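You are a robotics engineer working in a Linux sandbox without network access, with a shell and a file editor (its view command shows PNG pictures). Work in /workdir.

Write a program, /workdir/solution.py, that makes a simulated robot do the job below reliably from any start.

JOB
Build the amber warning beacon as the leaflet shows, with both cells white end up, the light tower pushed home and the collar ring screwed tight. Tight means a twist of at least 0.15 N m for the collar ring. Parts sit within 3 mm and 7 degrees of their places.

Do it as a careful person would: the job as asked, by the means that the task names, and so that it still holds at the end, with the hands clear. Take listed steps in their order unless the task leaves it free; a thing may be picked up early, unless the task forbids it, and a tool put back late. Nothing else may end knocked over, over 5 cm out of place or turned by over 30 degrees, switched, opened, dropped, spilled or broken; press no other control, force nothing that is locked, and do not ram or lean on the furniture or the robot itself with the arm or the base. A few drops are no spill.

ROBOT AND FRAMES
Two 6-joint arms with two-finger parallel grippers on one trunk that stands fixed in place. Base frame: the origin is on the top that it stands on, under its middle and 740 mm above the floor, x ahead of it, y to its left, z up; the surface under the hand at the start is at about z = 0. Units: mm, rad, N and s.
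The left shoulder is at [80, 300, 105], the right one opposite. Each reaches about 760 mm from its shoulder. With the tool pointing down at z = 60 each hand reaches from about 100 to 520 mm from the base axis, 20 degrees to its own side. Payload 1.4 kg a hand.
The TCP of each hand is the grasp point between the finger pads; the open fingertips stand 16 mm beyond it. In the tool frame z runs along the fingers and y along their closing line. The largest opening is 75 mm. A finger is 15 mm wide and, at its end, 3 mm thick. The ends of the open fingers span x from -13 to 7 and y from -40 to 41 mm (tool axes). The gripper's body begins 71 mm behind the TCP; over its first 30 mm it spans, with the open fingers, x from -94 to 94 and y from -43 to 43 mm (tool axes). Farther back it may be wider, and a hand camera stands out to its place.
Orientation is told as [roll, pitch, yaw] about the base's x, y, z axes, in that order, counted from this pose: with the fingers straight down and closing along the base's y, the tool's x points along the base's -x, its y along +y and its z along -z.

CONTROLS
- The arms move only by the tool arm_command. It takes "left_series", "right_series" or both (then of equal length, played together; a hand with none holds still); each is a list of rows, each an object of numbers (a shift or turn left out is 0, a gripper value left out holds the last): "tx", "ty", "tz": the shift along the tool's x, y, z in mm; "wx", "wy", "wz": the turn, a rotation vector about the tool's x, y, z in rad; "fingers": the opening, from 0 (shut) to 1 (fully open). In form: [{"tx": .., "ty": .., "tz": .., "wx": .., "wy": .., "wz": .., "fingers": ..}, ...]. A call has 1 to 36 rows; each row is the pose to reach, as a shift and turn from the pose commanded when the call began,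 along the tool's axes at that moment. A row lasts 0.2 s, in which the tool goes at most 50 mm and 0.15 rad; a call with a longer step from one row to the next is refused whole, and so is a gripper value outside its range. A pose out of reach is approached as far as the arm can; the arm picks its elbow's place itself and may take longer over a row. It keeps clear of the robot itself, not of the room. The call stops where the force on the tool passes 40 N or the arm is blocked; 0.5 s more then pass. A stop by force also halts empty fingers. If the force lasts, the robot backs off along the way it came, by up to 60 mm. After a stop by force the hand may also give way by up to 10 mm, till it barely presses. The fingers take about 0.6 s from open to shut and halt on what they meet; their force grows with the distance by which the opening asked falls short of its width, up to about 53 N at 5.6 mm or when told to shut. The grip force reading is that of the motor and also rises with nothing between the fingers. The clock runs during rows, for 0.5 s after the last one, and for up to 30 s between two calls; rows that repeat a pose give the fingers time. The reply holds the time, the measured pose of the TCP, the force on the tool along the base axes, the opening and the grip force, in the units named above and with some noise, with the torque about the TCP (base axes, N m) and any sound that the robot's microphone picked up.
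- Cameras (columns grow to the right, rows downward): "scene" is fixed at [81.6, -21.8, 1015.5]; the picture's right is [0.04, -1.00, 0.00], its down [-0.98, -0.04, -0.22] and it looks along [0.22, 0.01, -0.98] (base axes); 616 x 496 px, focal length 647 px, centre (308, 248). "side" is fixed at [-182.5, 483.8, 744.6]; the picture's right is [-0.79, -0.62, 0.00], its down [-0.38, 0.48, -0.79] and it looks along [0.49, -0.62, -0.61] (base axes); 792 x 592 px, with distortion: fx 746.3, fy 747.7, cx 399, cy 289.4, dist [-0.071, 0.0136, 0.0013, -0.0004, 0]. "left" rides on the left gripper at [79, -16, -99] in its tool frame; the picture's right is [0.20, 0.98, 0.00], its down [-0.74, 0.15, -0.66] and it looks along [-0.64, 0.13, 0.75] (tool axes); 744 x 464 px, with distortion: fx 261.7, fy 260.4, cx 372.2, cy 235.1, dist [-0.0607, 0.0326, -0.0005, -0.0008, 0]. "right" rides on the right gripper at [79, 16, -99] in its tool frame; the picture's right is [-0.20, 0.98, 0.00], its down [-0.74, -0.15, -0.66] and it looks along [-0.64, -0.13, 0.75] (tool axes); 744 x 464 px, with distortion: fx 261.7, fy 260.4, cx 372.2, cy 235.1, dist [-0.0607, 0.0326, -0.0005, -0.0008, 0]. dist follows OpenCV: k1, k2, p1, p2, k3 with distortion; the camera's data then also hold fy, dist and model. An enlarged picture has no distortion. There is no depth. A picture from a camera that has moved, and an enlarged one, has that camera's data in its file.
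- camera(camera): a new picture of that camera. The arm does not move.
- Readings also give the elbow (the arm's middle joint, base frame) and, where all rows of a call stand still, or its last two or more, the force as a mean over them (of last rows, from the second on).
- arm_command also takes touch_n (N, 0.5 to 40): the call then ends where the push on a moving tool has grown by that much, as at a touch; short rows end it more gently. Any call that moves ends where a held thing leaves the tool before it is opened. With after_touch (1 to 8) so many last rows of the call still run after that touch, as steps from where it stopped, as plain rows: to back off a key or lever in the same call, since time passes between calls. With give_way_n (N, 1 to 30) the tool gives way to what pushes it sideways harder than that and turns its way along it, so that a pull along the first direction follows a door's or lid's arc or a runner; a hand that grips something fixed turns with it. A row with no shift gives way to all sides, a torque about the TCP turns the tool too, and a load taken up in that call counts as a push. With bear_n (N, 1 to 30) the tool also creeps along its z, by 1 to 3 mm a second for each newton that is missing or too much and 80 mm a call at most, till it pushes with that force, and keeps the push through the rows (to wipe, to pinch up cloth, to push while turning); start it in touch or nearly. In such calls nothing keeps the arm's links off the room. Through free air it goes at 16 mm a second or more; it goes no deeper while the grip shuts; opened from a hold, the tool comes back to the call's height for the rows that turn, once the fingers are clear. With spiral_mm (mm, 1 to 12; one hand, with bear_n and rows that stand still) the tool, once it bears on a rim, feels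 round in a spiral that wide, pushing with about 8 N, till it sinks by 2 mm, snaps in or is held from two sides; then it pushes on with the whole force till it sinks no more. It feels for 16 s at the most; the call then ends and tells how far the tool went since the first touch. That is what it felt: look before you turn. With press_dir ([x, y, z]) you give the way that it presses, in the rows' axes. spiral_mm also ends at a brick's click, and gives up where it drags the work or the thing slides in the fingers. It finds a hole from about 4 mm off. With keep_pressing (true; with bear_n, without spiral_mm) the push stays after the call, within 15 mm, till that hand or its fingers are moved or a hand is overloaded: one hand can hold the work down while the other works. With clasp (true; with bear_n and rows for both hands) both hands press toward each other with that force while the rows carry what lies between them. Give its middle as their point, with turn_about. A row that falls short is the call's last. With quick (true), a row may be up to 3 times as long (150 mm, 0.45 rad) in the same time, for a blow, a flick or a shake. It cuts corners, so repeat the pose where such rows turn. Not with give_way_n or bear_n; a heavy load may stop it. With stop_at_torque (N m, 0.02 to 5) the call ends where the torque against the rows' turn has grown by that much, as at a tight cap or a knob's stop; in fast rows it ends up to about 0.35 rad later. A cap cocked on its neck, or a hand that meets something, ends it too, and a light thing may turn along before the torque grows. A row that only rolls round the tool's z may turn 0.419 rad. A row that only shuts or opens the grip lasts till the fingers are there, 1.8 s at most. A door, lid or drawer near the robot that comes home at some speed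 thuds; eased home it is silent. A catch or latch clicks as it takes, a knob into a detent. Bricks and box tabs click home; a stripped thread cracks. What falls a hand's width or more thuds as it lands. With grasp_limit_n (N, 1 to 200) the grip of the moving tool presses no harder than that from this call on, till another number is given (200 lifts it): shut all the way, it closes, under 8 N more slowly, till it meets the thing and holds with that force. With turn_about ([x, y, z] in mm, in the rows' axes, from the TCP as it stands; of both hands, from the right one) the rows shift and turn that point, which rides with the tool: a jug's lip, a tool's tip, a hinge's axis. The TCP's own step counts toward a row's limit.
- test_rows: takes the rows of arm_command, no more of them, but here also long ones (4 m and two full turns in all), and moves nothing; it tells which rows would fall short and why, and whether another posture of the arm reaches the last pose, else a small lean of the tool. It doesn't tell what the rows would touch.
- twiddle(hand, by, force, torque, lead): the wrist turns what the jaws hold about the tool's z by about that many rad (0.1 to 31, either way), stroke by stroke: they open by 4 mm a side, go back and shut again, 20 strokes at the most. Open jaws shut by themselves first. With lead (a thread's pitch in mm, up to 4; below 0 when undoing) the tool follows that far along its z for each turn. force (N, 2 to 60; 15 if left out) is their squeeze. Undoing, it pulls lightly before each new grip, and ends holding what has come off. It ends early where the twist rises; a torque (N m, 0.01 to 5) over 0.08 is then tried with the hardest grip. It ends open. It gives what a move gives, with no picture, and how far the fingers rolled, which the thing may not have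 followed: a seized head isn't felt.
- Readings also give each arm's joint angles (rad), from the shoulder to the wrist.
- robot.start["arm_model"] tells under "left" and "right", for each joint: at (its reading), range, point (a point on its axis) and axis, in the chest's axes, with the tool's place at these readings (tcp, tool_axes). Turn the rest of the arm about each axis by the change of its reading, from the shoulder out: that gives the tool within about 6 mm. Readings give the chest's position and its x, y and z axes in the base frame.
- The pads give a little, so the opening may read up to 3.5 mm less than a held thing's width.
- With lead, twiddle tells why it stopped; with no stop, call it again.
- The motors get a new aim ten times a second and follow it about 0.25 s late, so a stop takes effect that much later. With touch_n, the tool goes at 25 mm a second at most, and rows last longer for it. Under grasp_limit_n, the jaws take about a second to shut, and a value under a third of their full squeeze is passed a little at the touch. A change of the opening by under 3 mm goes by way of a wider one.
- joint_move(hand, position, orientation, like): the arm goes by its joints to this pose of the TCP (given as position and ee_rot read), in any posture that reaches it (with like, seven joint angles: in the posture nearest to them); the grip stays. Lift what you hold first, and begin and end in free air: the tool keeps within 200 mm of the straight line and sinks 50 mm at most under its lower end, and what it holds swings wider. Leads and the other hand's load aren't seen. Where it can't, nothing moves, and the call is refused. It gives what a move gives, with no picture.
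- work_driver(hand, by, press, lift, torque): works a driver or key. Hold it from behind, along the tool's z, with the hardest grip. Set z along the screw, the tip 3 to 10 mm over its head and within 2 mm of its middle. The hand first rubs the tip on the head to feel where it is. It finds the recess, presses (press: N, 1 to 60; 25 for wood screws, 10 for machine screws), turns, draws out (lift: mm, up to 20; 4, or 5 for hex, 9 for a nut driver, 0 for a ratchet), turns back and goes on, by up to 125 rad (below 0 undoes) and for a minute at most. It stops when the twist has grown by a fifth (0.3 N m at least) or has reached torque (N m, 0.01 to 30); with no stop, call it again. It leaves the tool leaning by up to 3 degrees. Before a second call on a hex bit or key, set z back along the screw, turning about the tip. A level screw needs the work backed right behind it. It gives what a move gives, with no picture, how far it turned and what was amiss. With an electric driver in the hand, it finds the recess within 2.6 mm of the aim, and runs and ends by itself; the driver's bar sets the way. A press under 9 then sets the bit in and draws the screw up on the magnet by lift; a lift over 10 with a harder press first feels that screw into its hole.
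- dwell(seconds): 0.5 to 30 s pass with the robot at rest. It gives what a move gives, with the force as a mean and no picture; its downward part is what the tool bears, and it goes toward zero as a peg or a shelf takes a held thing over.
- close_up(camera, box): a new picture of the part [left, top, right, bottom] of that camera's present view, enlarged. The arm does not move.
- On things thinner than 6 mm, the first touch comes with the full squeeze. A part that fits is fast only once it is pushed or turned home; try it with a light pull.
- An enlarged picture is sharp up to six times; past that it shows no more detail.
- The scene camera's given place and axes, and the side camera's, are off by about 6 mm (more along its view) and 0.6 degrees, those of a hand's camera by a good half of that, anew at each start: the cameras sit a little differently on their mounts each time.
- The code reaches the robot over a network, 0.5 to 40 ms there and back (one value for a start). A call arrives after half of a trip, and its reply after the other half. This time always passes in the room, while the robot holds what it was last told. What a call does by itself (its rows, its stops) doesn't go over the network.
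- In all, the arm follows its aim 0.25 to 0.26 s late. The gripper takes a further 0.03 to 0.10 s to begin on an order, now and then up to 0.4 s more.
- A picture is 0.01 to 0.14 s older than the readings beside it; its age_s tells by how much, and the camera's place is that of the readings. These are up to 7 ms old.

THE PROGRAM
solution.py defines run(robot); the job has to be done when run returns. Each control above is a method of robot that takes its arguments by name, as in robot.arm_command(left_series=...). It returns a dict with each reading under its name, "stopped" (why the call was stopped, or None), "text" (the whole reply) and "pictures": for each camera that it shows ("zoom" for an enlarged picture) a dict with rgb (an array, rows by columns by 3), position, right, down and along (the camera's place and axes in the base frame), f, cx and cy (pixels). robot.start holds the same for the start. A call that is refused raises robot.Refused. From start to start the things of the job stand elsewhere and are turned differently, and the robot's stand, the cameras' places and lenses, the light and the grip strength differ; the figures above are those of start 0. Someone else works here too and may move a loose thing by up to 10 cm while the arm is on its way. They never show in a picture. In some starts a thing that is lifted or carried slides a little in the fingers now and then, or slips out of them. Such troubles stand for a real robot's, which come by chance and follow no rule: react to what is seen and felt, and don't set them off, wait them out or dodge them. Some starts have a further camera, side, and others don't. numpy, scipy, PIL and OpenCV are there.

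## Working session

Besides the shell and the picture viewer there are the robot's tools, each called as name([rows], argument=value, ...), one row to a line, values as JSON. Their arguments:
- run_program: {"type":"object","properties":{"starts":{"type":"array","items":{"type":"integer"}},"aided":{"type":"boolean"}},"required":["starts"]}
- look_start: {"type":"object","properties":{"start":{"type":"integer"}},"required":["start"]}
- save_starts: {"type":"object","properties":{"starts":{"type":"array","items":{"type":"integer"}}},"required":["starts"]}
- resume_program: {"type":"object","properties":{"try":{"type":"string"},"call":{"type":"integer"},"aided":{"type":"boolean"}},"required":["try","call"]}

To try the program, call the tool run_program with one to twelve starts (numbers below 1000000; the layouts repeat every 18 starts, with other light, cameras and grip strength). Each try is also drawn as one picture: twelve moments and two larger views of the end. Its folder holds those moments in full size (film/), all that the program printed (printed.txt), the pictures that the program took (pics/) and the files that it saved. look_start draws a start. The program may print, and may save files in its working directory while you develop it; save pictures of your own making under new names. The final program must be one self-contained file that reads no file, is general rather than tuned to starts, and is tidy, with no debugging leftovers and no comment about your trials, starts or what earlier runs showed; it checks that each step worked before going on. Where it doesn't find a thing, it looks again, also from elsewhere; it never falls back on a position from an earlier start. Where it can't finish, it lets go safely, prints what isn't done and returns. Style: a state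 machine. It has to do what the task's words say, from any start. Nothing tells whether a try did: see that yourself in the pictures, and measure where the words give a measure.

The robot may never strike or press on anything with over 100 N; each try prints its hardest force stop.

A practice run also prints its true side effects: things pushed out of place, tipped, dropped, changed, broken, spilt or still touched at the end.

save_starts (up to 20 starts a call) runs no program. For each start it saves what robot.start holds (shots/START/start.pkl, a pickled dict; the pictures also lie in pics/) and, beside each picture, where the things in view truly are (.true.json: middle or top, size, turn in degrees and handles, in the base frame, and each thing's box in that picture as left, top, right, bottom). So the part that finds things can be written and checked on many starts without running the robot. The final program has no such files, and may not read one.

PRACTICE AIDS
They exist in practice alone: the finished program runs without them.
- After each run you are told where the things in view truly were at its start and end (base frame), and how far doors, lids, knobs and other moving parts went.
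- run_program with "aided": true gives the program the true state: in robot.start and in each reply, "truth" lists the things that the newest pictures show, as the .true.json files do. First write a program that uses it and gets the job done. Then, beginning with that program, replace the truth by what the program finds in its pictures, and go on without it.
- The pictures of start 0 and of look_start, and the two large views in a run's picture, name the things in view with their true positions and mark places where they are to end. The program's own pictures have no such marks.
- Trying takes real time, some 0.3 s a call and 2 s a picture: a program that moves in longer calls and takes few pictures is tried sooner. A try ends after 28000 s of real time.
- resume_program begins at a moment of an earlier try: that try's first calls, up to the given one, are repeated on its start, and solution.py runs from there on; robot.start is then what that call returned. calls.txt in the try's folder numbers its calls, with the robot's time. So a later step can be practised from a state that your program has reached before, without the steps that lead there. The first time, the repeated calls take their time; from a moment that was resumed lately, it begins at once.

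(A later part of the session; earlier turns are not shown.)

```bash
cd /workdir && cat src/30_arm.py src/35_calib.py
```

```text
# ---------------------------------------------------------------- the arms

TOOL_DOWN = np.diag([-1.0, 1.0, -1.0])
UPPER_ARM, FOREARM, WRIST, HAND = 264.0, np.array([-60.0, 0, 245.0]), 74.0, np.array([44.0, 0, 166.2])
FULL_OPENING, FINGERTIP, MAX_ROWS, NO_LIMIT = 75.0, 16.0, 36, 200
STIFFNESS = np.array([80.0, 80.0, 80.0, 10.0, 10.0, 10.0])
# Along a finger: z, the x of its slanting back edge, and its thickness. Its straight front edge is at x = 7.
FINGER_Z = np.array([-76, -62, -52, -45, -33, -10, 16.0])
FINGER_BACK = np.array([-96, -94, -64, -56, -45, -27.5, -4.7])
FINGER_THICKNESS = np.array([27, 27, 24.5, 21.6, 16.7, 7.3, 2.9])
# How far an arm may be off: six joint zeros, a shift and turn of its foot, a shift and turn of its tool.
ARM_ERRORS = np.r_[[3 * DEG] * 6, [15.0] * 3, [1.2 * DEG] * 3, [1.5] * 3, [0.4 * DEG] * 3]


class Fingers:
    """Both fingers at one opening, as a solid in the tool frame, grown by `margin`."""

    def __init__(self, opening, margin):
        self.opening, self.margin = opening, margin

    def distance(self, points):
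        x, y, z = points[..., 0], np.abs(points[..., 1]) - self.opening / 2, points[..., 2]
        return np.max([x - 7, np.interp(z, FINGER_Z, FINGER_BACK) - x, -y, y - np.interp(z, FINGER_Z, FINGER_THICKNESS),
                       z - FINGERTIP], 0) - self.margin


def finger_shape(opening):
    edges = []
    for k in (-1, 1):
        def at(x, y, z):
            return x, k * (opening / 2 + y), z
        edges += [Line(at(7, 3.22, 14), at(7.2, 7.32, -9.5), "dark", (0, -k, 0)),
                  Line(at(7.2, 8.15, -12.5), at(7.5, 21.6, -45), "dark", (0, -k, 0)),
                  Line(at(5.5, 0, 15.7), at(-3.2, 0, 15.7), "dark", -UP), Line(at(7, 1, 16), at(7, 1.8, 16), "dark", -UP),
                  Line(at(-6.2, 0, 14.3), at(-31, 0.86, -14), "dark", (1, 0, -0.5))]
    return Shape(edges, [Fingers(opening, -1.5)], np.pi)


@functools.lru_cache(None)
def hand_spheres(opening, side):
    """The gripper and its camera as rows of x, y, z and radius in the tool frame."""
    rows = []
    for z, k in itertools.product((16, 13, 10, 6, 2, -3, -10, -18, -26, -35, -45, -54, -62), (-1, 1)):
        back, thickness = np.interp(z, FINGER_Z, FINGER_BACK), np.interp(z, FINGER_Z, FINGER_THICKNESS)
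        for x in np.linspace(back, 7, 2 + int((7 - back) / (3.0 if z > 0 else 9.0))):
            rows += [(x, k * (opening / 2 + y), z, 0) for y in (0, thickness)]
    wide = max(opening / 2 + 13, 30)
    rows += [(x, y, -85, 15) for x in np.linspace(-83, 0, 5) for y in np.linspace(-wide, wide, 5)]
    rows += [(-50, 0, -120, 44), (-44, 0, -160, 38), (87, 17 if side == "right" else -17, -108, 21)]
    rows += [(x, 0, -122, 16) for x in (5, 30, 55)]
    return np.array(rows, float)


def cross_matrix(v):
    return np.array([[0, -v[2], v[1]], [v[2], 0, -v[0]], [-v[1], v[0], 0]])


class Arm:
    """One arm. Joint angles are as read; poses are true ones, as far as `errors` is calibrated."""

    def __init__(self, link, side):
        self.link, self.side = link, side
        start = link.reply
        model = start["arm_model"][side]
        self.foot = np.array(start["chest position"]) + [*model["point"][0][:2], 0]
        self.limits = np.array(model["range"])[[0, 1, 3, 4, 5, 6]]
        self.limits[4] -= np.pi / 2
        if side == "left":
            self.limits[0] = -self.limits[0, ::-1]
        self.errors = np.zeros(18)
        self.command, self.lag = self.reading, np.zeros(6)
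        self.home = self.idle = self.joints
        self.picture = start["pictures"][side]
        self.mount = inverse(self.reading) @ camera_pose(self.picture)
        self.held, self.calibrated = None, False

    @property
    def reading(self):
        roll, pitch, yaw = self.link.reply[self.side + "_ee_rot"]
        turn = rot([0, 0, yaw]) @ rot([0, pitch, 0]) @ rot([roll, 0, 0])
        return frame(self.link.reply[self.side + "_position"], turn @ TOOL_DOWN)

    @property
    def joints(self):
        return self.solve(self.reading, strict=False)

    @property
    def opening(self):
        return self.link.reply[self.side + "_width"]

    @property
    def pose(self):
        return self.pose_at(self.joints)

    @property
    def camera(self):
        return self.pose @ self.mount

    @property
    def handicap(self):
        """What it adds to the cost of a plan to use this arm."""
        return 0.0 if self.calibrated else 3.0

    def outline(self, q):
        """The arm at these joint angles, in a few spheres."""
        hand = hand_spheres(FULL_OPENING, self.side)[::4]
        return np.vstack([np.c_[apply(self.pose_at(q), hand[:, :3]), hand[:, 3] + 5], self.link_spheres(q)])

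    def lookout(self, swing, radius):
        """The joint angles at which the hand points down from well above the table."""
        return self.solve(upright(self.foot * [1, 1, 0], swing * DEG) @ frame([radius, 0, 150], TOOL_DOWN))

    def chain(self, q):
        """The ideal arm: its tool pose, and each joint's axis and a point on it."""
        x, y = np.eye(3)[:2]
        base = rot(UP * q[0])
        upper, fore, wrist = (base @ rot(y * angle) for angle in np.cumsum(q[1:4]))
        tool = wrist @ rot(x * q[4]) @ rot(UP * q[5])
        points = np.cumsum([self.foot, 20 * base[:, 0], UPPER_ARM * upper[:, 2], fore @ FOREARM, WRIST * wrist[:, 2],
                            0 * UP], 0)
        axes = np.array([UP, base[:, 1], base[:, 1], base[:, 1], wrist[:, 0], tool[:, 2]])
        return frame(points[5] + tool @ HAND, tool), axes, points

    def solve(self, pose, strict=True):
        """The ideal arm's joints for a tool pose; None where it is out of reach, if strict."""
        wrist = pose[:3, 3] - pose[:3, :3] @ HAND - self.foot
        swing = np.arctan2(wrist[1], wrist[0])
        local = rot(-UP * swing) @ pose[:3, :3]
        pitch = np.arctan2(local[0, 2], local[2, 2])
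        out, high = np.hypot(*wrist[:2]) - 20 - WRIST * np.sin(pitch), wrist[2] - WRIST * np.cos(pitch)
        fore = norm(FOREARM)
        cosine = (out ** 2 + high ** 2 - UPPER_ARM ** 2 - fore ** 2) / (2 * UPPER_ARM * fore)
        if strict and abs(cosine) > 0.93:
            return None
        bend = np.arccos(np.clip(cosine, -1, 1))
        shoulder = np.arctan2(out, high) - np.arctan2(fore * np.sin(bend), UPPER_ARM + fore * np.cos(bend))
        elbow = bend - np.arctan2(FOREARM[0], FOREARM[2])
        return np.array([swing, shoulder, elbow, wrapped(pitch - shoulder - elbow),
                         np.arcsin(np.clip(-local[1, 2], -1, 1)), np.arctan2(local[1, 0], local[1, 1])])

    def corrections(self):
        foot = nudged(frame(self.foot), self.errors[6:12]) @ frame(-self.foot)
        return foot, nudged(np.eye(4), self.errors[12:])

    def pose_at(self, q):
        foot, tool = self.corrections()
        return foot @ self.chain(q + self.errors[:6])[0] @ tool

    def joints_for(self, pose, margin=0.0):
        """The readings at which the tool truly has this pose, or None where that is beyond the arm."""
        foot, tool = self.corrections()
        true = self.solve(inverse(foot) @ pose @ inverse(tool))
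        if true is None:
            return None
        q = true - self.errors[:6]
        return q if min(self.slack(q), self.slack(true)) >= margin else None

    def slack(self, q):
        return min((q - self.limits[:, 0]).min(), (self.limits[:, 1] - q).min())

    def error_jacobian(self, q, point):
        """How a point that rides with the tool is shifted and turned by each of the arm's errors."""
        pose, axes, points = self.chain(q + self.errors[:6])
        blocks = [np.vstack([np.cross(axes, point - points).T, axes.T])]
        for turn, origin in ((np.eye(3), self.foot), (pose[:3, :3], pose[:3, 3])):
            blocks.append(np.block([[turn, -cross_matrix(point - origin) @ turn], [np.zeros((3, 3)), turn]]))
        return np.hstack(blocks)

    def link_spheres(self, q):
        _, axes, points = self.chain(q + self.errors[:6])
        points = apply(self.corrections()[0], points)
        centres = [*np.linspace(points[1], points[2], 6)[1:], *np.linspace(points[2], points[3], 6)[1:],
                   (points[3] + points[4]) / 2 - 40 * axes[4], points[4] - 40 * axes[4]]
        return np.c_[centres, np.full(len(centres), 42.0)]

    def effort(self, a, b, stride, swing):
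        """How many rows it takes from one posture to another, at `stride` mm and `swing` rad a row."""
        poses = [self.chain(q)[0] for q in np.linspace(a, b, 5)]
        twists = np.array([twist_to(*pair) for pair in zip(poses, poses[1:])])
        return int(4 * max(np.linalg.norm(twists[:, :3], axis=1).max() / stride,
                           np.linalg.norm(twists[:, 3:], axis=1).max() / swing)) + 1

    @property
    def aim(self):
        """The posture that the arm was last told to take."""
        return self.solve(self.command, strict=False) + self.lag

    def play(self, path, fingers=None, adapt=True, **options):
        """Runs through these joint angles, a row each if it can, and tells why it was stopped, if it was. With
        `adapt`, most of what the arm falls short by is made up for in the next call."""
        path = [q for a, b in zip([self.aim, *path], path) for q in np.linspace(a, b, self.effort(a, b, 46, 0.14) + 1)[1:]]
        for begin in range(0, len(path), MAX_ROWS):
            goals, rows = [self.chain(q - self.lag)[0] for q in path[begin:begin + MAX_ROWS]], []
            for goal in goals:
                step = inverse(self.command) @ goal
                rows.append(dict(zip(("tx", "ty", "tz", "wx", "wy", "wz"), map(float, (*step[:3, 3], *rotvec(step))))))
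                if fingers is not None:
                    rows[-1]["fingers"] = float(np.clip(fingers / FULL_OPENING, 0, 1))
            stopped = self.link.call("arm_command", **{self.side + "_series": rows}, **options)["stopped"]
            self.command = self.chain(self.joints - self.lag)[0] if stopped else goals[-1]
            if stopped:
                return stopped
        if adapt:
            self.lag += 0.6 * np.clip(self.joints - path[-1], -0.02, 0.02)
        return None

    def sweep(self, waypoints, fingers=None):
        """Moves by the joints through these postures, at an easy pace."""
        path = [self.joints]
        for q in waypoints:
            path += list(np.linspace(path[-1], q, self.effort(path[-1], q, 30, 0.12) + 1)[1:])
        if self.play(path[1:-1] + [path[-2] * 0.3 + path[-1] * 0.7, path[-1]], fingers):
            raise Setback(f"the {self.side} arm was stopped on its way")

    def straining(self, q, force, point, torque=0.0):
        """The aim at which the soft joints, held at `q`, push down on `point` and twist about the vertical."""
        _, axes, points = self.chain(q + self.errors[:6])
        levers = apply(inverse(self.corrections()[0]), point) - points
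        return q + (np.cross(axes, levers) @ UP * -force / 1000 + axes @ UP * torque) / STIFFNESS

    def push(self, pose, force, point, rows=3):
        """Aims for a pose and, on top of that, pushes down on `point` with `force`."""
        q = self.joints_for(pose)
        if q is None or self.play([self.straining(q, force, point)] * rows, adapt=False):
            raise Setback(f"the {self.side} hand could not push")

    def line(self, goal, step):
        """The postures along a straight way to a pose, `step` mm apart."""
        start = self.pose
        twist = twist_to(start, goal)
        count = int(max(norm(twist[:3]) / step, norm(twist[3:]) / 0.1)) + 1
        path = [self.joints_for(nudged(start, twist * (k + 1) / count)) for k in range(count)]
        if any(q is None for q in path):
            raise Setback(f"a pose is out of the {self.side} arm's reach")
        return path

    def glide(self, goal, step=12.0, tolerance=None, fingers=None):
        """Goes straight to a pose and, if a tolerance is given, corrects until it is that near."""
        for _ in range(6):
            if self.play(self.line(goal, step), fingers):
                raise Setback(f"the {self.side} hand ran into something")
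            if tolerance is None or norm(twist_to(self.pose, goal)[:3]) < tolerance:
                return

    def stay(self, rows=1, fingers=None, **options):
        return self.play([self.aim] * rows, fingers, adapt=False, **options)

    def open_to(self, opening):
        """Sets the fingers to an opening and waits for them."""
        for _ in range(3):
            if abs(self.opening - opening) > 1.2:
                self.stay(1, opening, grasp_limit_n=NO_LIMIT)

    def rise(self, height, step=12.0):
        """Draws the hand straight up, by as much of `height` as the arm can."""
        for share in (1.0, 0.75, 0.5, 0.25):
            goal = shifted(self.pose, UP * height * share)
            if self.joints_for(goal, DEG) is not None:
                return self.glide(goal, step)

    def snap(self, points, pad):
        """An enlarged picture of these points, with `pad` mm to spare around them."""
        wide = View(self.picture, self.camera)
        pixels, spare = wide.project(points), pad * wide.scale(points.mean(0))
        low, high = pixels.min(0) - spare, pixels.max(0) + spare
        size = wide.size * np.clip(((high - low) / wide.size).max(), 1 / 5.9, 1)
        corner = np.clip((low + high - size) / 2, 0, wide.size - size)
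        return View(self.link.close_up(self.side, [*corner, *(corner + size)]), self.camera)

    def find_fingers(self):
        """Corrects the camera's place on the hand by where it sees the open fingers."""
        shape, pose = finger_shape(self.opening), self.pose
        view = self.snap(apply(pose, shape.cloud[shape.cloud[:, 2] > -16]), 8)
        spread = np.r_[[5.0] * 3, [0.006] * 3]
        result = fit(view, shape, search(view, shape, pose, 9, 1.0)[1], spread, 3.0)
        result = fit(view, shape, result.pose, spread, 1.0)
        if result.quality > 0.55:
            self.mount = inverse(result.pose) @ self.camera
        return result.quality > 0.55


class Link:
    """The way to the robot; keeps the newest readings."""

    def __init__(self, robot):
        self.robot, self.reply, self.sounds = robot, robot.start, []

    def call(self, control, **arguments):
        try:
            reply = getattr(self.robot, control)(**arguments)
        except self.robot.Refused as refusal:
            raise Setback(f"the robot refused a call: {refusal}") from refusal
        self.reply = {**self.reply, **reply}
        self.sounds += [line for line in reply["text"].splitlines() if line.startswith("heard")]
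        return reply

    def close_up(self, camera, box):
        return self.call("close_up", camera=camera, box=[int(edge) for edge in box])["pictures"]["zoom"]

    def camera(self, camera):
        return self.call("camera", camera=camera)["pictures"][camera]


# ---------------------------------------------------------------- calibration

POSE_NOISE = np.r_[[0.7] * 3, [0.25 * DEG] * 3]
UNKNOWN = np.r_[[40.0] * 3, [0.5] * 3]


def fit_noise(result, eye):
    """The covariance of a fitted pose. Its distance from the eye hangs on the exact size of its outline."""
    depth = np.r_[0.004 * (result.pose[:3, 3] - eye), 0, 0, 0]
    return 4 * np.linalg.inv(result.information + np.diag(UNKNOWN ** -2.0)) + np.outer(depth, depth)


class Landmark:
    """A thing for as long as it stays put: its best pose, and the first guess with its deviations."""

    def __init__(self, pose, spread):
        self.pose, self.guess, self.spread = pose, pose, np.asarray(spread, float)


class Calibration:
    """Finds the errors of both arms and the poses of landmarks from all that the hand cameras have seen."""

    def __init__(self, arms):
        self.arms, self.sightings, self.landmarks = arms, [], []
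        self.covariance = None
        self.solve()

    def add(self, arm, landmark, result):
        if landmark not in self.landmarks:
            self.landmarks.append(landmark)
        pose = arm.pose
        lever = np.eye(6)
        lever[:3, 3:] = -cross_matrix(result.pose[:3, 3] - pose[:3, 3])
        noise = fit_noise(result, arm.camera[:3, 3]) + (lever * POSE_NOISE ** 2) @ lever.T
        self.sightings.append((arm, arm.joints, inverse(pose) @ result.pose, np.linalg.inv(noise), landmark))
        self.solve()

    def columns(self, item):
        if item in self.arms:
            return 18 * self.arms.index(item) + np.arange(18)
        return 18 * len(self.arms) + 6 * self.landmarks.index(item) + np.arange(6)

    def solve(self):
        for turn in range(4 if len(self.sightings) < 12 else 2):
            size = 18 * len(self.arms) + 6 * len(self.landmarks)
            normal, gradient = np.zeros((size, size)), np.zeros(size)

            def weigh(columns, jacobian, residual, weight):
                normal[np.ix_(columns, columns)] += jacobian.T @ weight @ jacobian
                gradient[columns] += jacobian.T @ weight @ residual

            for arm in self.arms:
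                weigh(self.columns(arm), np.eye(18), arm.errors, np.diag(ARM_ERRORS ** -2.0))
                tip = arm.pose_at(arm.home)[:3, 3]
                weigh(self.columns(arm), arm.error_jacobian(arm.home, tip)[:3], tip - arm.chain(arm.home)[0][:3, 3],
                      np.eye(3) / 7.0 ** 2)
            for mark in self.landmarks:
                weigh(self.columns(mark), np.eye(6), twist_to(mark.guess, mark.pose), np.diag(mark.spread ** -2.0))
            for index, (arm, q, seen, weight, mark) in enumerate(self.sightings):
                pose = arm.pose_at(q) @ seen
                residual = twist_to(mark.pose, pose)
                fresh = turn == 0 and index == len(self.sightings) - 1
                trust = 1.0 if fresh else 1 / (1 + residual @ weight @ residual / 16)
                weigh(np.r_[self.columns(arm), self.columns(mark)],
                      np.hstack([arm.error_jacobian(q, pose[:3, 3]), -np.eye(6)]), residual, trust * weight)
            self.covariance = np.linalg.inv(normal)
            step = -self.covariance @ gradient
            for arm in self.arms:
                arm.errors = arm.errors + step[self.columns(arm)]
            for mark in self.landmarks:
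                mark.pose = nudged(mark.pose, step[self.columns(mark)])

    def doubt(self, arm, landmark):
        """The covariance of a landmark's pose as this arm's camera will see it now."""
        jacobian, columns = arm.error_jacobian(arm.joints, landmark.pose[:3, 3]), self.columns(arm)
        own = np.diag(4 * POSE_NOISE ** 2)
        if landmark in self.landmarks:
            jacobian, columns = np.hstack([jacobian, -np.eye(6)]), np.r_[columns, self.columns(landmark)]
        else:
            own = own + np.diag(landmark.spread ** 2)
        return jacobian @ self.covariance[np.ix_(columns, columns)] @ jacobian.T + own
```

```bash
cd /workdir && cat src/40_world.py src/45_survey.py
```

```text
# ---------------------------------------------------------------- the table and what stands on it

ROUGH = np.array([12.0, 12.0, 0.3, 0.004, 0.004, 1.5])
NUDGED = np.array([1.5, 1.5, 0.3, 0.004, 0.004, 0.04])
TRAVEL_HEIGHTS = (50, 85, 110, 135, 170)
FOOT_PLATE = Box((-48, -102, 0), (28, 102, 8))


class Obstacle:
    """Something to keep away from; `margin` allows for how roughly its place is known."""

    def __init__(self, solids, pose=np.eye(4), margin=0.0):
        self.shape, self.pose, self.margin, self.parent = Shape([], solids), pose, margin, None


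class Part:
    """A thing of the job. It rests somewhere (`mark`), or it rides at `local` on a hand or on the base."""

    def __init__(self, kind):
        self.kind, self.shape, self.fitted = kind, SHAPES[kind], False
        self.rest(frame(-1000 * UP), ROUGH)
        self.lost = True

    def rest(self, pose, spread):
        self.mark, self.parent, self.local, self.margin, self.lost = Landmark(pose, spread), None, None, spread[0], False

    def ride(self, parent, pose):
        self.mark, self.parent, self.local, self.margin = None, parent, inverse(parent.pose) @ pose, 0.0

    @property
    def rough(self):
        """Whether it has not been seen from close by since it was found."""
        return self.margin >= ROUGH[0]

    @property
    def middle(self):
        return middle_of(self.shape, self.pose)

    @property
    def pose(self):
        return self.mark.pose if self.parent is None else self.parent.pose @ self.local

    @property
    def points(self):
        return apply(self.pose, self.shape.cloud)

    @property
    def lying(self):
        return tilt_of(self.pose) > 1


class World:
    """Knows what is where, and finds clear ways for the arms."""

    def __init__(self, arms):
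        self.arms, self.obstacles = arms, []
        self.parts = [Part(kind) for kind in ("base", "cell", "cell", "board", "tower", "seal", "lens", "collar", "holder")]
        self.base, self.holder = self.parts[0], self.parts[-1]
        arms[0].idle = arms[0].lookout(0, 170)
        self.parked = {arm: arm.outline(arm.idle) for arm in arms}
        self.fixtures = [Obstacle([Tube(52, 0, 45), Tube(42, 0, 110), Tube(25, 0, 600)])]
        self.fixtures += [Obstacle([Tube(48, 0, 140), FOOT_PLATE], frame(arm.foot * [1, 1, 0])) for arm in arms]

    def part(self, kind):
        return next(part for part in self.parts if part.kind == kind)

    def hand(self, arm, q, opening, load=None):
        """The hand at these joint angles as spheres, with what it carries: a (shape, pose in the tool frame)."""
        rows = hand_spheres(round(opening), arm.side)
        if load:
            cloud = apply(load[1], load[0].cloud)
            rows = np.vstack([rows, np.c_[cloud, np.zeros(len(cloud))]])
        return np.c_[apply(arm.pose_at(q), rows[:, :3]), rows[:, 3]]

    def room(self, arm, q, opening, load=None, skip=()):
        """The least gap between the arm at these joint angles and anything but the table and the parts in `skip`.
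        One arm works at a time; the other waits in its idle posture."""
        hand, links = self.hand(arm, q, opening, load), arm.link_spheres(q)
        body = np.vstack([hand, links])
        gaps = [sphere_gap(hand[hand[:, 3] > 0], links[:4]) + 8]
        skip = [*skip, arm]
        for thing in self.fixtures + self.obstacles + self.parts:
            if not carried_by(thing, skip):
                spheres = hand if thing in self.fixtures[1:] else body
                gaps.append(gap_to(spheres, thing.shape, thing.pose) - thing.margin)
        for other in self.arms:
            if other is not arm:
                gaps.append(sphere_gap(body[body[:, 3] > 0], self.parked[other]) - 25)
        return min(gaps)

    def raised(self, arm, q, opening, load, height):
        """The posture with the hand lifted until all of it is `height` above the table."""
        low, high = np.minimum(arm.limits[:, 0] + 0.06, q), np.maximum(arm.limits[:, 1] - 0.06, q)
        for _ in range(30):
            if lowest(self.hand(arm, q, opening, load)) >= height:
                break
            higher = arm.solve(shifted(arm.chain(q)[0], 9 * UP))
            q = np.clip(q - [0, 0.025, 0, 0, 0, 0] if higher is None else higher, low, high)
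        return q

    def ways(self, arm, goal, opening, load):
        """Lists of postures that lead to `goal`: over the top of the parts at first, then by ever wider detours."""
        start, chance = arm.joints, np.random.default_rng(0)
        if norm(arm.pose_at(goal)[:3, 3] - arm.pose[:3, 3]) < 60:
            yield [goal]
        heights = TRAVEL_HEIGHTS if load else TRAVEL_HEIGHTS[1:] + TRAVEL_HEIGHTS[:1]
        ends = [[self.raised(arm, q, opening, load, height) for q in (start, goal)] for height in heights]
        for height, (a, b) in zip(heights, ends):
            count = int(np.abs(b - a).max() / 0.35) + 2
            yield [self.raised(arm, q, opening, load, height) for q in np.linspace(a, b, count)] + [goal]
        for spread in np.linspace(0.2, 1.0, 400):
            a, b = ends[chance.integers(len(ends))][0], ends[chance.integers(len(ends))][1]
            detour = chance.normal(0, spread * np.array([0.3, 0.4, 0.5, 0.6, 0.5, 0.5]))
            vias = [np.clip(a + share * (b - a) + detour, *(arm.limits + [0.1, -0.1]).T)
                    for share in np.sort(chance.random(chance.integers(1, 3)))]
            if all(arm.solve(arm.chain(q)[0]) is not None and abs(q[4]) < 1.2 for q in vias):
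                yield [a] + [self.raised(arm, q, opening, load, TRAVEL_HEIGHTS[1]) for q in vias] + [b, goal]

    def route(self, arm, goal, opening):
        """Postures that lead to `goal` with room to spare."""
        start, load = arm.joints, arm.held and (arm.held.shape, arm.held.local)
        opening = max(opening, arm.opening)
        needed = [min(20.0, self.room(arm, q, opening, load) - 2) for q in (start, goal)]
        floor = min(20.0, *(lowest(self.hand(arm, q, opening, load)) - 2 for q in (start, goal)))

        def clear(q):
            gap = min(20.0, *(least + 40 * np.abs(q - end).max() for least, end in zip(needed, (start, goal))))
            return lowest(self.hand(arm, q, opening, load)) > floor and self.room(arm, q, opening, load) > gap

        for waypoints in self.ways(arm, goal, opening, load):
            legs = zip([start] + waypoints, waypoints)
            steps = np.vstack([np.linspace(a, b, int(np.abs(b - a).max() / 0.04) + 2)[1:] for a, b in legs])
            if all(clear(q) for offset in (4, 0, 2, 6, 1, 3, 5, 7) for q in steps[offset::8]):
                return waypoints
        raise Setback(f"no clear way for the {arm.side} arm")

    def travel(self, arm, goal, fingers=None):
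        """Takes an arm to a pose, or to joint angles."""
        q = goal if goal.ndim == 1 else arm.joints_for(goal)
        if q is None:
            raise Setback(f"a pose is out of the {arm.side} arm's reach")
        for other in self.arms:
            if other is not arm and np.abs(other.joints - other.idle).max() > 0.1:
                self.travel(other, other.idle)
        waypoints = self.route(arm, q, fingers or 0)
        kept = [b for a, b in zip([arm.joints] + waypoints, waypoints) if np.abs(b - a).max() > 1e-6]
        arm.sweep(kept or [q], fingers)


def middle_of(shape, pose):
    """The point on the table under the middle of a thing."""
    return apply(pose, UP * (shape.cloud[:, 2].min() + shape.cloud[:, 2].max()) / 2) * [1, 1, 0]


def carried_by(thing, others):
    """Whether a thing is one of the others, or rides on one of them."""
    return thing in others or (getattr(thing, "parent", None) is not None and carried_by(thing.parent, others))


def gap_to(spheres, shape, pose):
    return float((shape.distance(apply(inverse(pose), spheres[:, :3])) - spheres[:, 3]).min())


def sphere_gap(some, others):
    return float((np.linalg.norm(some[:, None, :3] - others[:, :3], axis=-1) - some[:, None, 3] - others[:, 3]).min())


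def lowest(spheres):
    return float((spheres[:, 2] - spheres[:, 3]).min())


# ---------------------------------------------------------------- finding things on the table

TILE_SCALE, TILE_BORDER, PATCH = 1.8, 45.0, 48.0
SURE, LIKELY = 0.33, 0.14
LOOKOUTS = ((50, 260), (0, 170), (95, 190), (-35, 190))
# Large things are sought first, so that less of the table is left to search for the small ones.
SEARCH_ORDER = {"seal": 25, "base": 30, "collar": 29, "lens": 25, "board": 18, "cell": 9, "tower": 11}
POLE = np.array([(-0.12 * z, 0, z, 50 if z < 120 else 30) for z in range(0, 500, 25)])
WORK_AREA = (GRID[..., 0] > 0) & (GRID[..., 0] < 580) & (GRID[..., 1] < 400)


def surfaces(view):
    """Marks the pixels that show the green mat, and those that show something pale. The brightest things in a
    fixed camera's view are white, which tells its colour cast."""
    logs = np.log(cv2.GaussianBlur(view.rgb, (0, 0), 0.7) + 4)
    darkest = logs.min(-1)
    logs -= np.median(logs[darkest >= np.percentile(darkest, 96)], 0)
    green, blue, light = logs @ [-0.75, 1, -0.25], logs @ [0, -1, 1], logs.mean(-1)
    likely = (green >= np.percentile(green, 88)) & (light >= np.percentile(light, 15))
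    green, light = green / np.median(green[likely]), light - np.median(light[likely])
    mat = (green > 0.5) & (light > -0.8) & (blue < 0.15)
    return mat, ~mat & (light > -0.5) & (green > -0.3) & (np.ptp(logs, axis=-1) < 0.25)


def shadow_of(view, spheres):
    """Marks the pixels that these spheres cover."""
    image = np.zeros(view.size[::-1], np.uint8)
    for centre, radius in zip(spheres[:, :3], spheres[:, 3]):
        if apply(inverse(view.pose), centre)[2] > 2 * radius:
            cv2.circle(image, view.project(centre).astype(int).tolist(), int(radius * view.scale(centre)) + 1, 1, -1)
    return image > 0


def on_grid(view, mask):
    """A mask of pixels as it falls on the table's grid."""
    pixels = view.project(GRID)
    return (view.read(mask.astype(np.float32), pixels) > 0.5) & view.holds(pixels, 1)


def block(*sides):
    return np.ones([int(side / CELL) | 1 for side in sides], bool)


def covered_by(view, part, spare):
    """Marks the cells that a part covers in a view, with `spare` mm around them."""
    image = np.zeros(view.size[::-1], np.uint8)
    points = np.vstack([part.points, part.points * [1, 1, 0]])
    cv2.fillConvexPoly(image, cv2.convexHull(view.project(points).astype(np.int32)), 1)
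    return ndimage.binary_dilation(on_grid(view, image), block(2 * spare, 2 * spare))


def patches(marked):
    """The middles of the squares of the work area in which cells are marked."""
    marked = ndimage.binary_fill_holes(ndimage.binary_opening(marked, np.ones((2, 2)))) & WORK_AREA
    squares = np.unique(np.floor(GRID[marked] / PATCH), axis=0)
    return (squares + [0.5, 0.5, 0]) * PATCH


def tiles(view, places):
    """Boxes in a view whose enlarged pictures show all of these places, each with the places that it serves."""
    pixels, scales = view.project(places + 15 * UP), np.array([view.scale(place) for place in places])
    waiting = view.holds(pixels) & (scales > TILE_SCALE / 6)
    while waiting.any():
        scale = np.median(scales[waiting])
        size, border = view.size * np.clip(scale / TILE_SCALE, 1 / 5.9, 1), TILE_BORDER * scale
        corners = np.array(list(itertools.product(*pixels[waiting].T))) - border
        offsets = pixels - corners[:, None]
        served = ((offsets > border - 1) & (offsets < np.maximum(size - border, border + 1))).all(-1) & waiting
        served = served[served.sum(1).argmax()]
        corner = np.clip((pixels[served].min(0) + pixels[served].max(0) - size) / 2, 0, view.size - size)
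        yield [*corner, *(corner + size)], places[served]
        waiting &= ~served


def posed(shape, posture, place, yaw):
    """The pose of a thing that rests in a posture with its middle over a place."""
    return upright(place, yaw) @ shifted(posture, -middle_of(shape, posture))


def detect(view, shape, posture, places, radius, step=30 * DEG):
    """The best fits of a thing in one posture within `radius` of these places, as (merit, pose)."""
    period = 2 * np.pi if tilt_of(posture) > 1 else shape.period
    yaws, spread, found = np.arange(0, max(period, step / 2), step), ROUGH * [0.3, 0.3, 3, 1, 1, 0.2], []
    for place in places:
        tries = [search(view, shape, posed(shape, posture, place, yaw), radius, 2.0) for yaw in yaws]
        found += sorted(tries, key=first, reverse=True)[:2]
    for score, pose in sorted(found, key=first, reverse=True)[:6]:
        if score > 0.25:
            result = fit(view, shape, fit(view, shape, pose, spread, 2.5).pose, spread, 1.2)
            yield result.quality * search(view, shape, result.pose, 0)[0], levelled(pose, result.pose)


def levelled(resting, seen):
    """A resting pose, shifted and turned on the level to where a thing was seen."""
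    return nudged(resting, twist_to(resting, seen) * [1, 1, 0, 0, 0, 1])


class Chart:
    """What the fixed cameras have shown of each cell of the table: bare mat, something pale, or anything else."""

    def __init__(self, arms):
        self.arms = arms
        self.bare, self.pale, self.seen, self.explained = np.zeros((4, *GRID.shape[:2]), bool)

    def enter(self, view):
        """Enters a camera's whole view; gives the cells that the robot does not hide in it, and the bare ones."""
        feet = [[*arm.foot[:2], z, 50] for arm in self.arms for z in (30, 70, 110)]
        robot = np.vstack([POLE, feet, *(arm.outline(arm.joints) + [0, 0, 0, 16] for arm in self.arms)])
        clear = on_grid(view, ~shadow_of(view, robot))
        for arm in self.arms:
            clear &= FOOT_PLATE.distance(GRID - arm.foot * [1, 1, 0]) > 16
        bare, pale = (on_grid(view, mask) & clear for mask in surfaces(view))
        self.bare, self.pale, self.seen = self.bare | bare, self.pale | pale, self.seen | clear
        return clear, bare

    def beyond(self):
        """Marks the cells behind the line along which the mat ends in pale paper or wall."""
        x, y = GRID[:, 0, 0], GRID[0, :, 1]
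        bare = ndimage.binary_opening(self.bare, block(8, 8))

        def share(mask, start, length):
            return np.mean([np.roll(mask, -k, 0) for k in range(int(start / CELL), int((start + length) / CELL))], 0)

        ends = (share(bare, -12, 12) > 0.6) & (share(bare, 0, 90) == 0) & (share(self.pale, 0, 20) > 0.3)
        ends &= ((x > 300) & (x < x[-1] - 90))[:, None]
        known = ends.any(0) | bare[x > x[-1] - 110].any(0)
        known &= ndimage.uniform_filter1d(known.astype(float), 15) > 0.4
        if not known.any():
            return GRID[..., 0] > np.max(x[bare.any(1)], initial=400)
        limits = np.where(ends.any(0), x[ends.argmax(0)], x[-1] - 90)[known]
        limits = ndimage.median_filter(limits, 41, mode="nearest")
        sides = np.clip(np.searchsorted(y[known], y) + [[-1], [0]], 0, len(limits) - 1)
        return GRID[..., 0] >= ndimage.minimum_filter1d(limits[sides].min(0), 7)

    def wall(self):
        """How far to the right the mat is seen to reach."""
        bare = ndimage.binary_opening(self.bare & (GRID[..., 0] < 480), block(20, 20))
        return np.percentile(GRID[0, bare.argmax(1)[bare.any(1)], 1], 25) if bare.any() else -440.0

    def clutter(self):
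        """Marks the cells that are covered by something other than the things of the job."""
        return ndimage.binary_opening(self.seen & ~self.bare & ~self.explained & self.table(), block(12, 12))

    def table(self):
        return ~self.beyond() & (GRID[..., 1] > self.wall() + 20) & (GRID[..., 0] > 0)


class Survey:
    """Finds things anywhere on the table, and charts what else is there."""

    def __init__(self, link, world):
        self.link, self.world, self.chart = link, world, Chart(world.arms)
        self.cameras = [camera for camera in ("scene", "side") if camera in link.reply["pictures"]]
        self.refuted, self.finds, self.views = [], [], []

    def locate(self):
        """Looks for the lost things with the arm in one posture after another, until all are found. The first
        round uses the camera overhead, the second one the others."""
        arm, self.finds, self.views = self.world.arms[0], [], []
        open_cells = WORK_AREA.copy()
        for number, lookout in enumerate([None, *LOOKOUTS, *LOOKOUTS]):
            if lookout and not self.go(arm, arm.lookout(*lookout)):
                continue
            late = number > len(LOOKOUTS)
            for camera in self.cameras:
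                wide = View(self.link.camera(camera))
                clear, bare = self.chart.enter(wide)
                self.views.append(wide)
                if camera == "scene":
                    open_cells &= ~bare
                if (camera == "scene") != late:
                    self.scan(camera, wide, clear & ~bare, thorough=late)
            if late:
                self.scan(arm.side, View(self.link.camera(arm.side), arm.camera), open_cells, thorough=True)
            self.fence()
            if number and not self.lost():
                return
        self.assign(LIKELY)
        self.fence()

    def lost(self):
        return [part for part in self.world.parts if part.lost and part is not self.world.holder]

    def go(self, arm, q):
        load = arm.held and (arm.held.shape, arm.held.local)
        if self.world.room(arm, q, arm.opening, load) < 10:
            return False
        self.world.travel(arm, q)
        return True

    def scan(self, camera, wide, marked, thorough):
        """Searches the marked cells in enlarged pictures of one camera."""
        marked = marked & self.chart.table()

        def unexplained():
            known = [part for part in self.world.parts if not part.lost and not thorough]
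            return patches(marked & ~np.any([covered_by(wide, part, 6) for part in known] or [False], 0))

        if not self.lost():
            return
        zooms = [(View(self.link.close_up(camera, box), wide.pose), places) for box, places in tiles(wide, unexplained())]
        for kind in SEARCH_ORDER:
            for posture in POSTURES[kind][:None if thorough else 2]:
                if any(part.kind == kind for part in self.lost()):
                    left = unexplained().tolist()
                    for view, places in zooms:
                        places = [place for place in places if place.tolist() in left]
                        self.finds += [(merit, kind, pose, view)
                                       for merit, pose in detect(view, SHAPES[kind], posture, places, 0.72 * PATCH)]
                    self.assign(SURE)

    def assign(self, least):
        """Takes the best finds for the lost things, unless something else is known to be there."""
        for merit, kind, pose, view in sorted(self.finds, key=first, reverse=True):
            part, place = next((part for part in self.lost() if part.kind == kind), None), middle_of(SHAPES[kind], pose)
            taken = [(other.middle, max(SEARCH_ORDER[kind], SEARCH_ORDER[other.kind]) + 14 * (other.kind == kind))
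                     for other in self.world.parts if other.mark and not other.lost and other is not self.world.holder]
            taken += [(spot, 20) for refuted_kind, spot in self.refuted if refuted_kind == kind]
            if part and merit >= least and all(norm(place - spot) > gap for spot, gap in taken):
                part.rest(pose, ROUGH)
                if kind == "seal" and self.world.holder.lost:
                    self.find_holder(view, place)

    def find_holder(self, view, place):
        holder = self.world.holder
        merit, pose = max(detect(view, holder.shape, frame(), [place], 6, 4 * DEG), key=first, default=(0, None))
        if merit > LIKELY:
            holder.rest(pose, ROUGH * [1, 1, 1, 1, 1, 0.04])

    def fence(self):
        """Tells the world what to keep away from: the leaflets, the wall, and other things on the table."""
        for view, part in itertools.product(self.views, self.world.parts):
            if not part.lost:
                self.chart.explained |= covered_by(view, part, 14)
        self.world.obstacles = [Obstacle([Relief(self.chart.beyond(), 270, 22 * DEG)], margin=8),
                                Obstacle([Box((-900, -2000, 0), (1500, self.chart.wall(), 1500))], margin=15),
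                                Obstacle([Relief(self.chart.clutter(), 75 if self.lost() else 50)], margin=4)]
```

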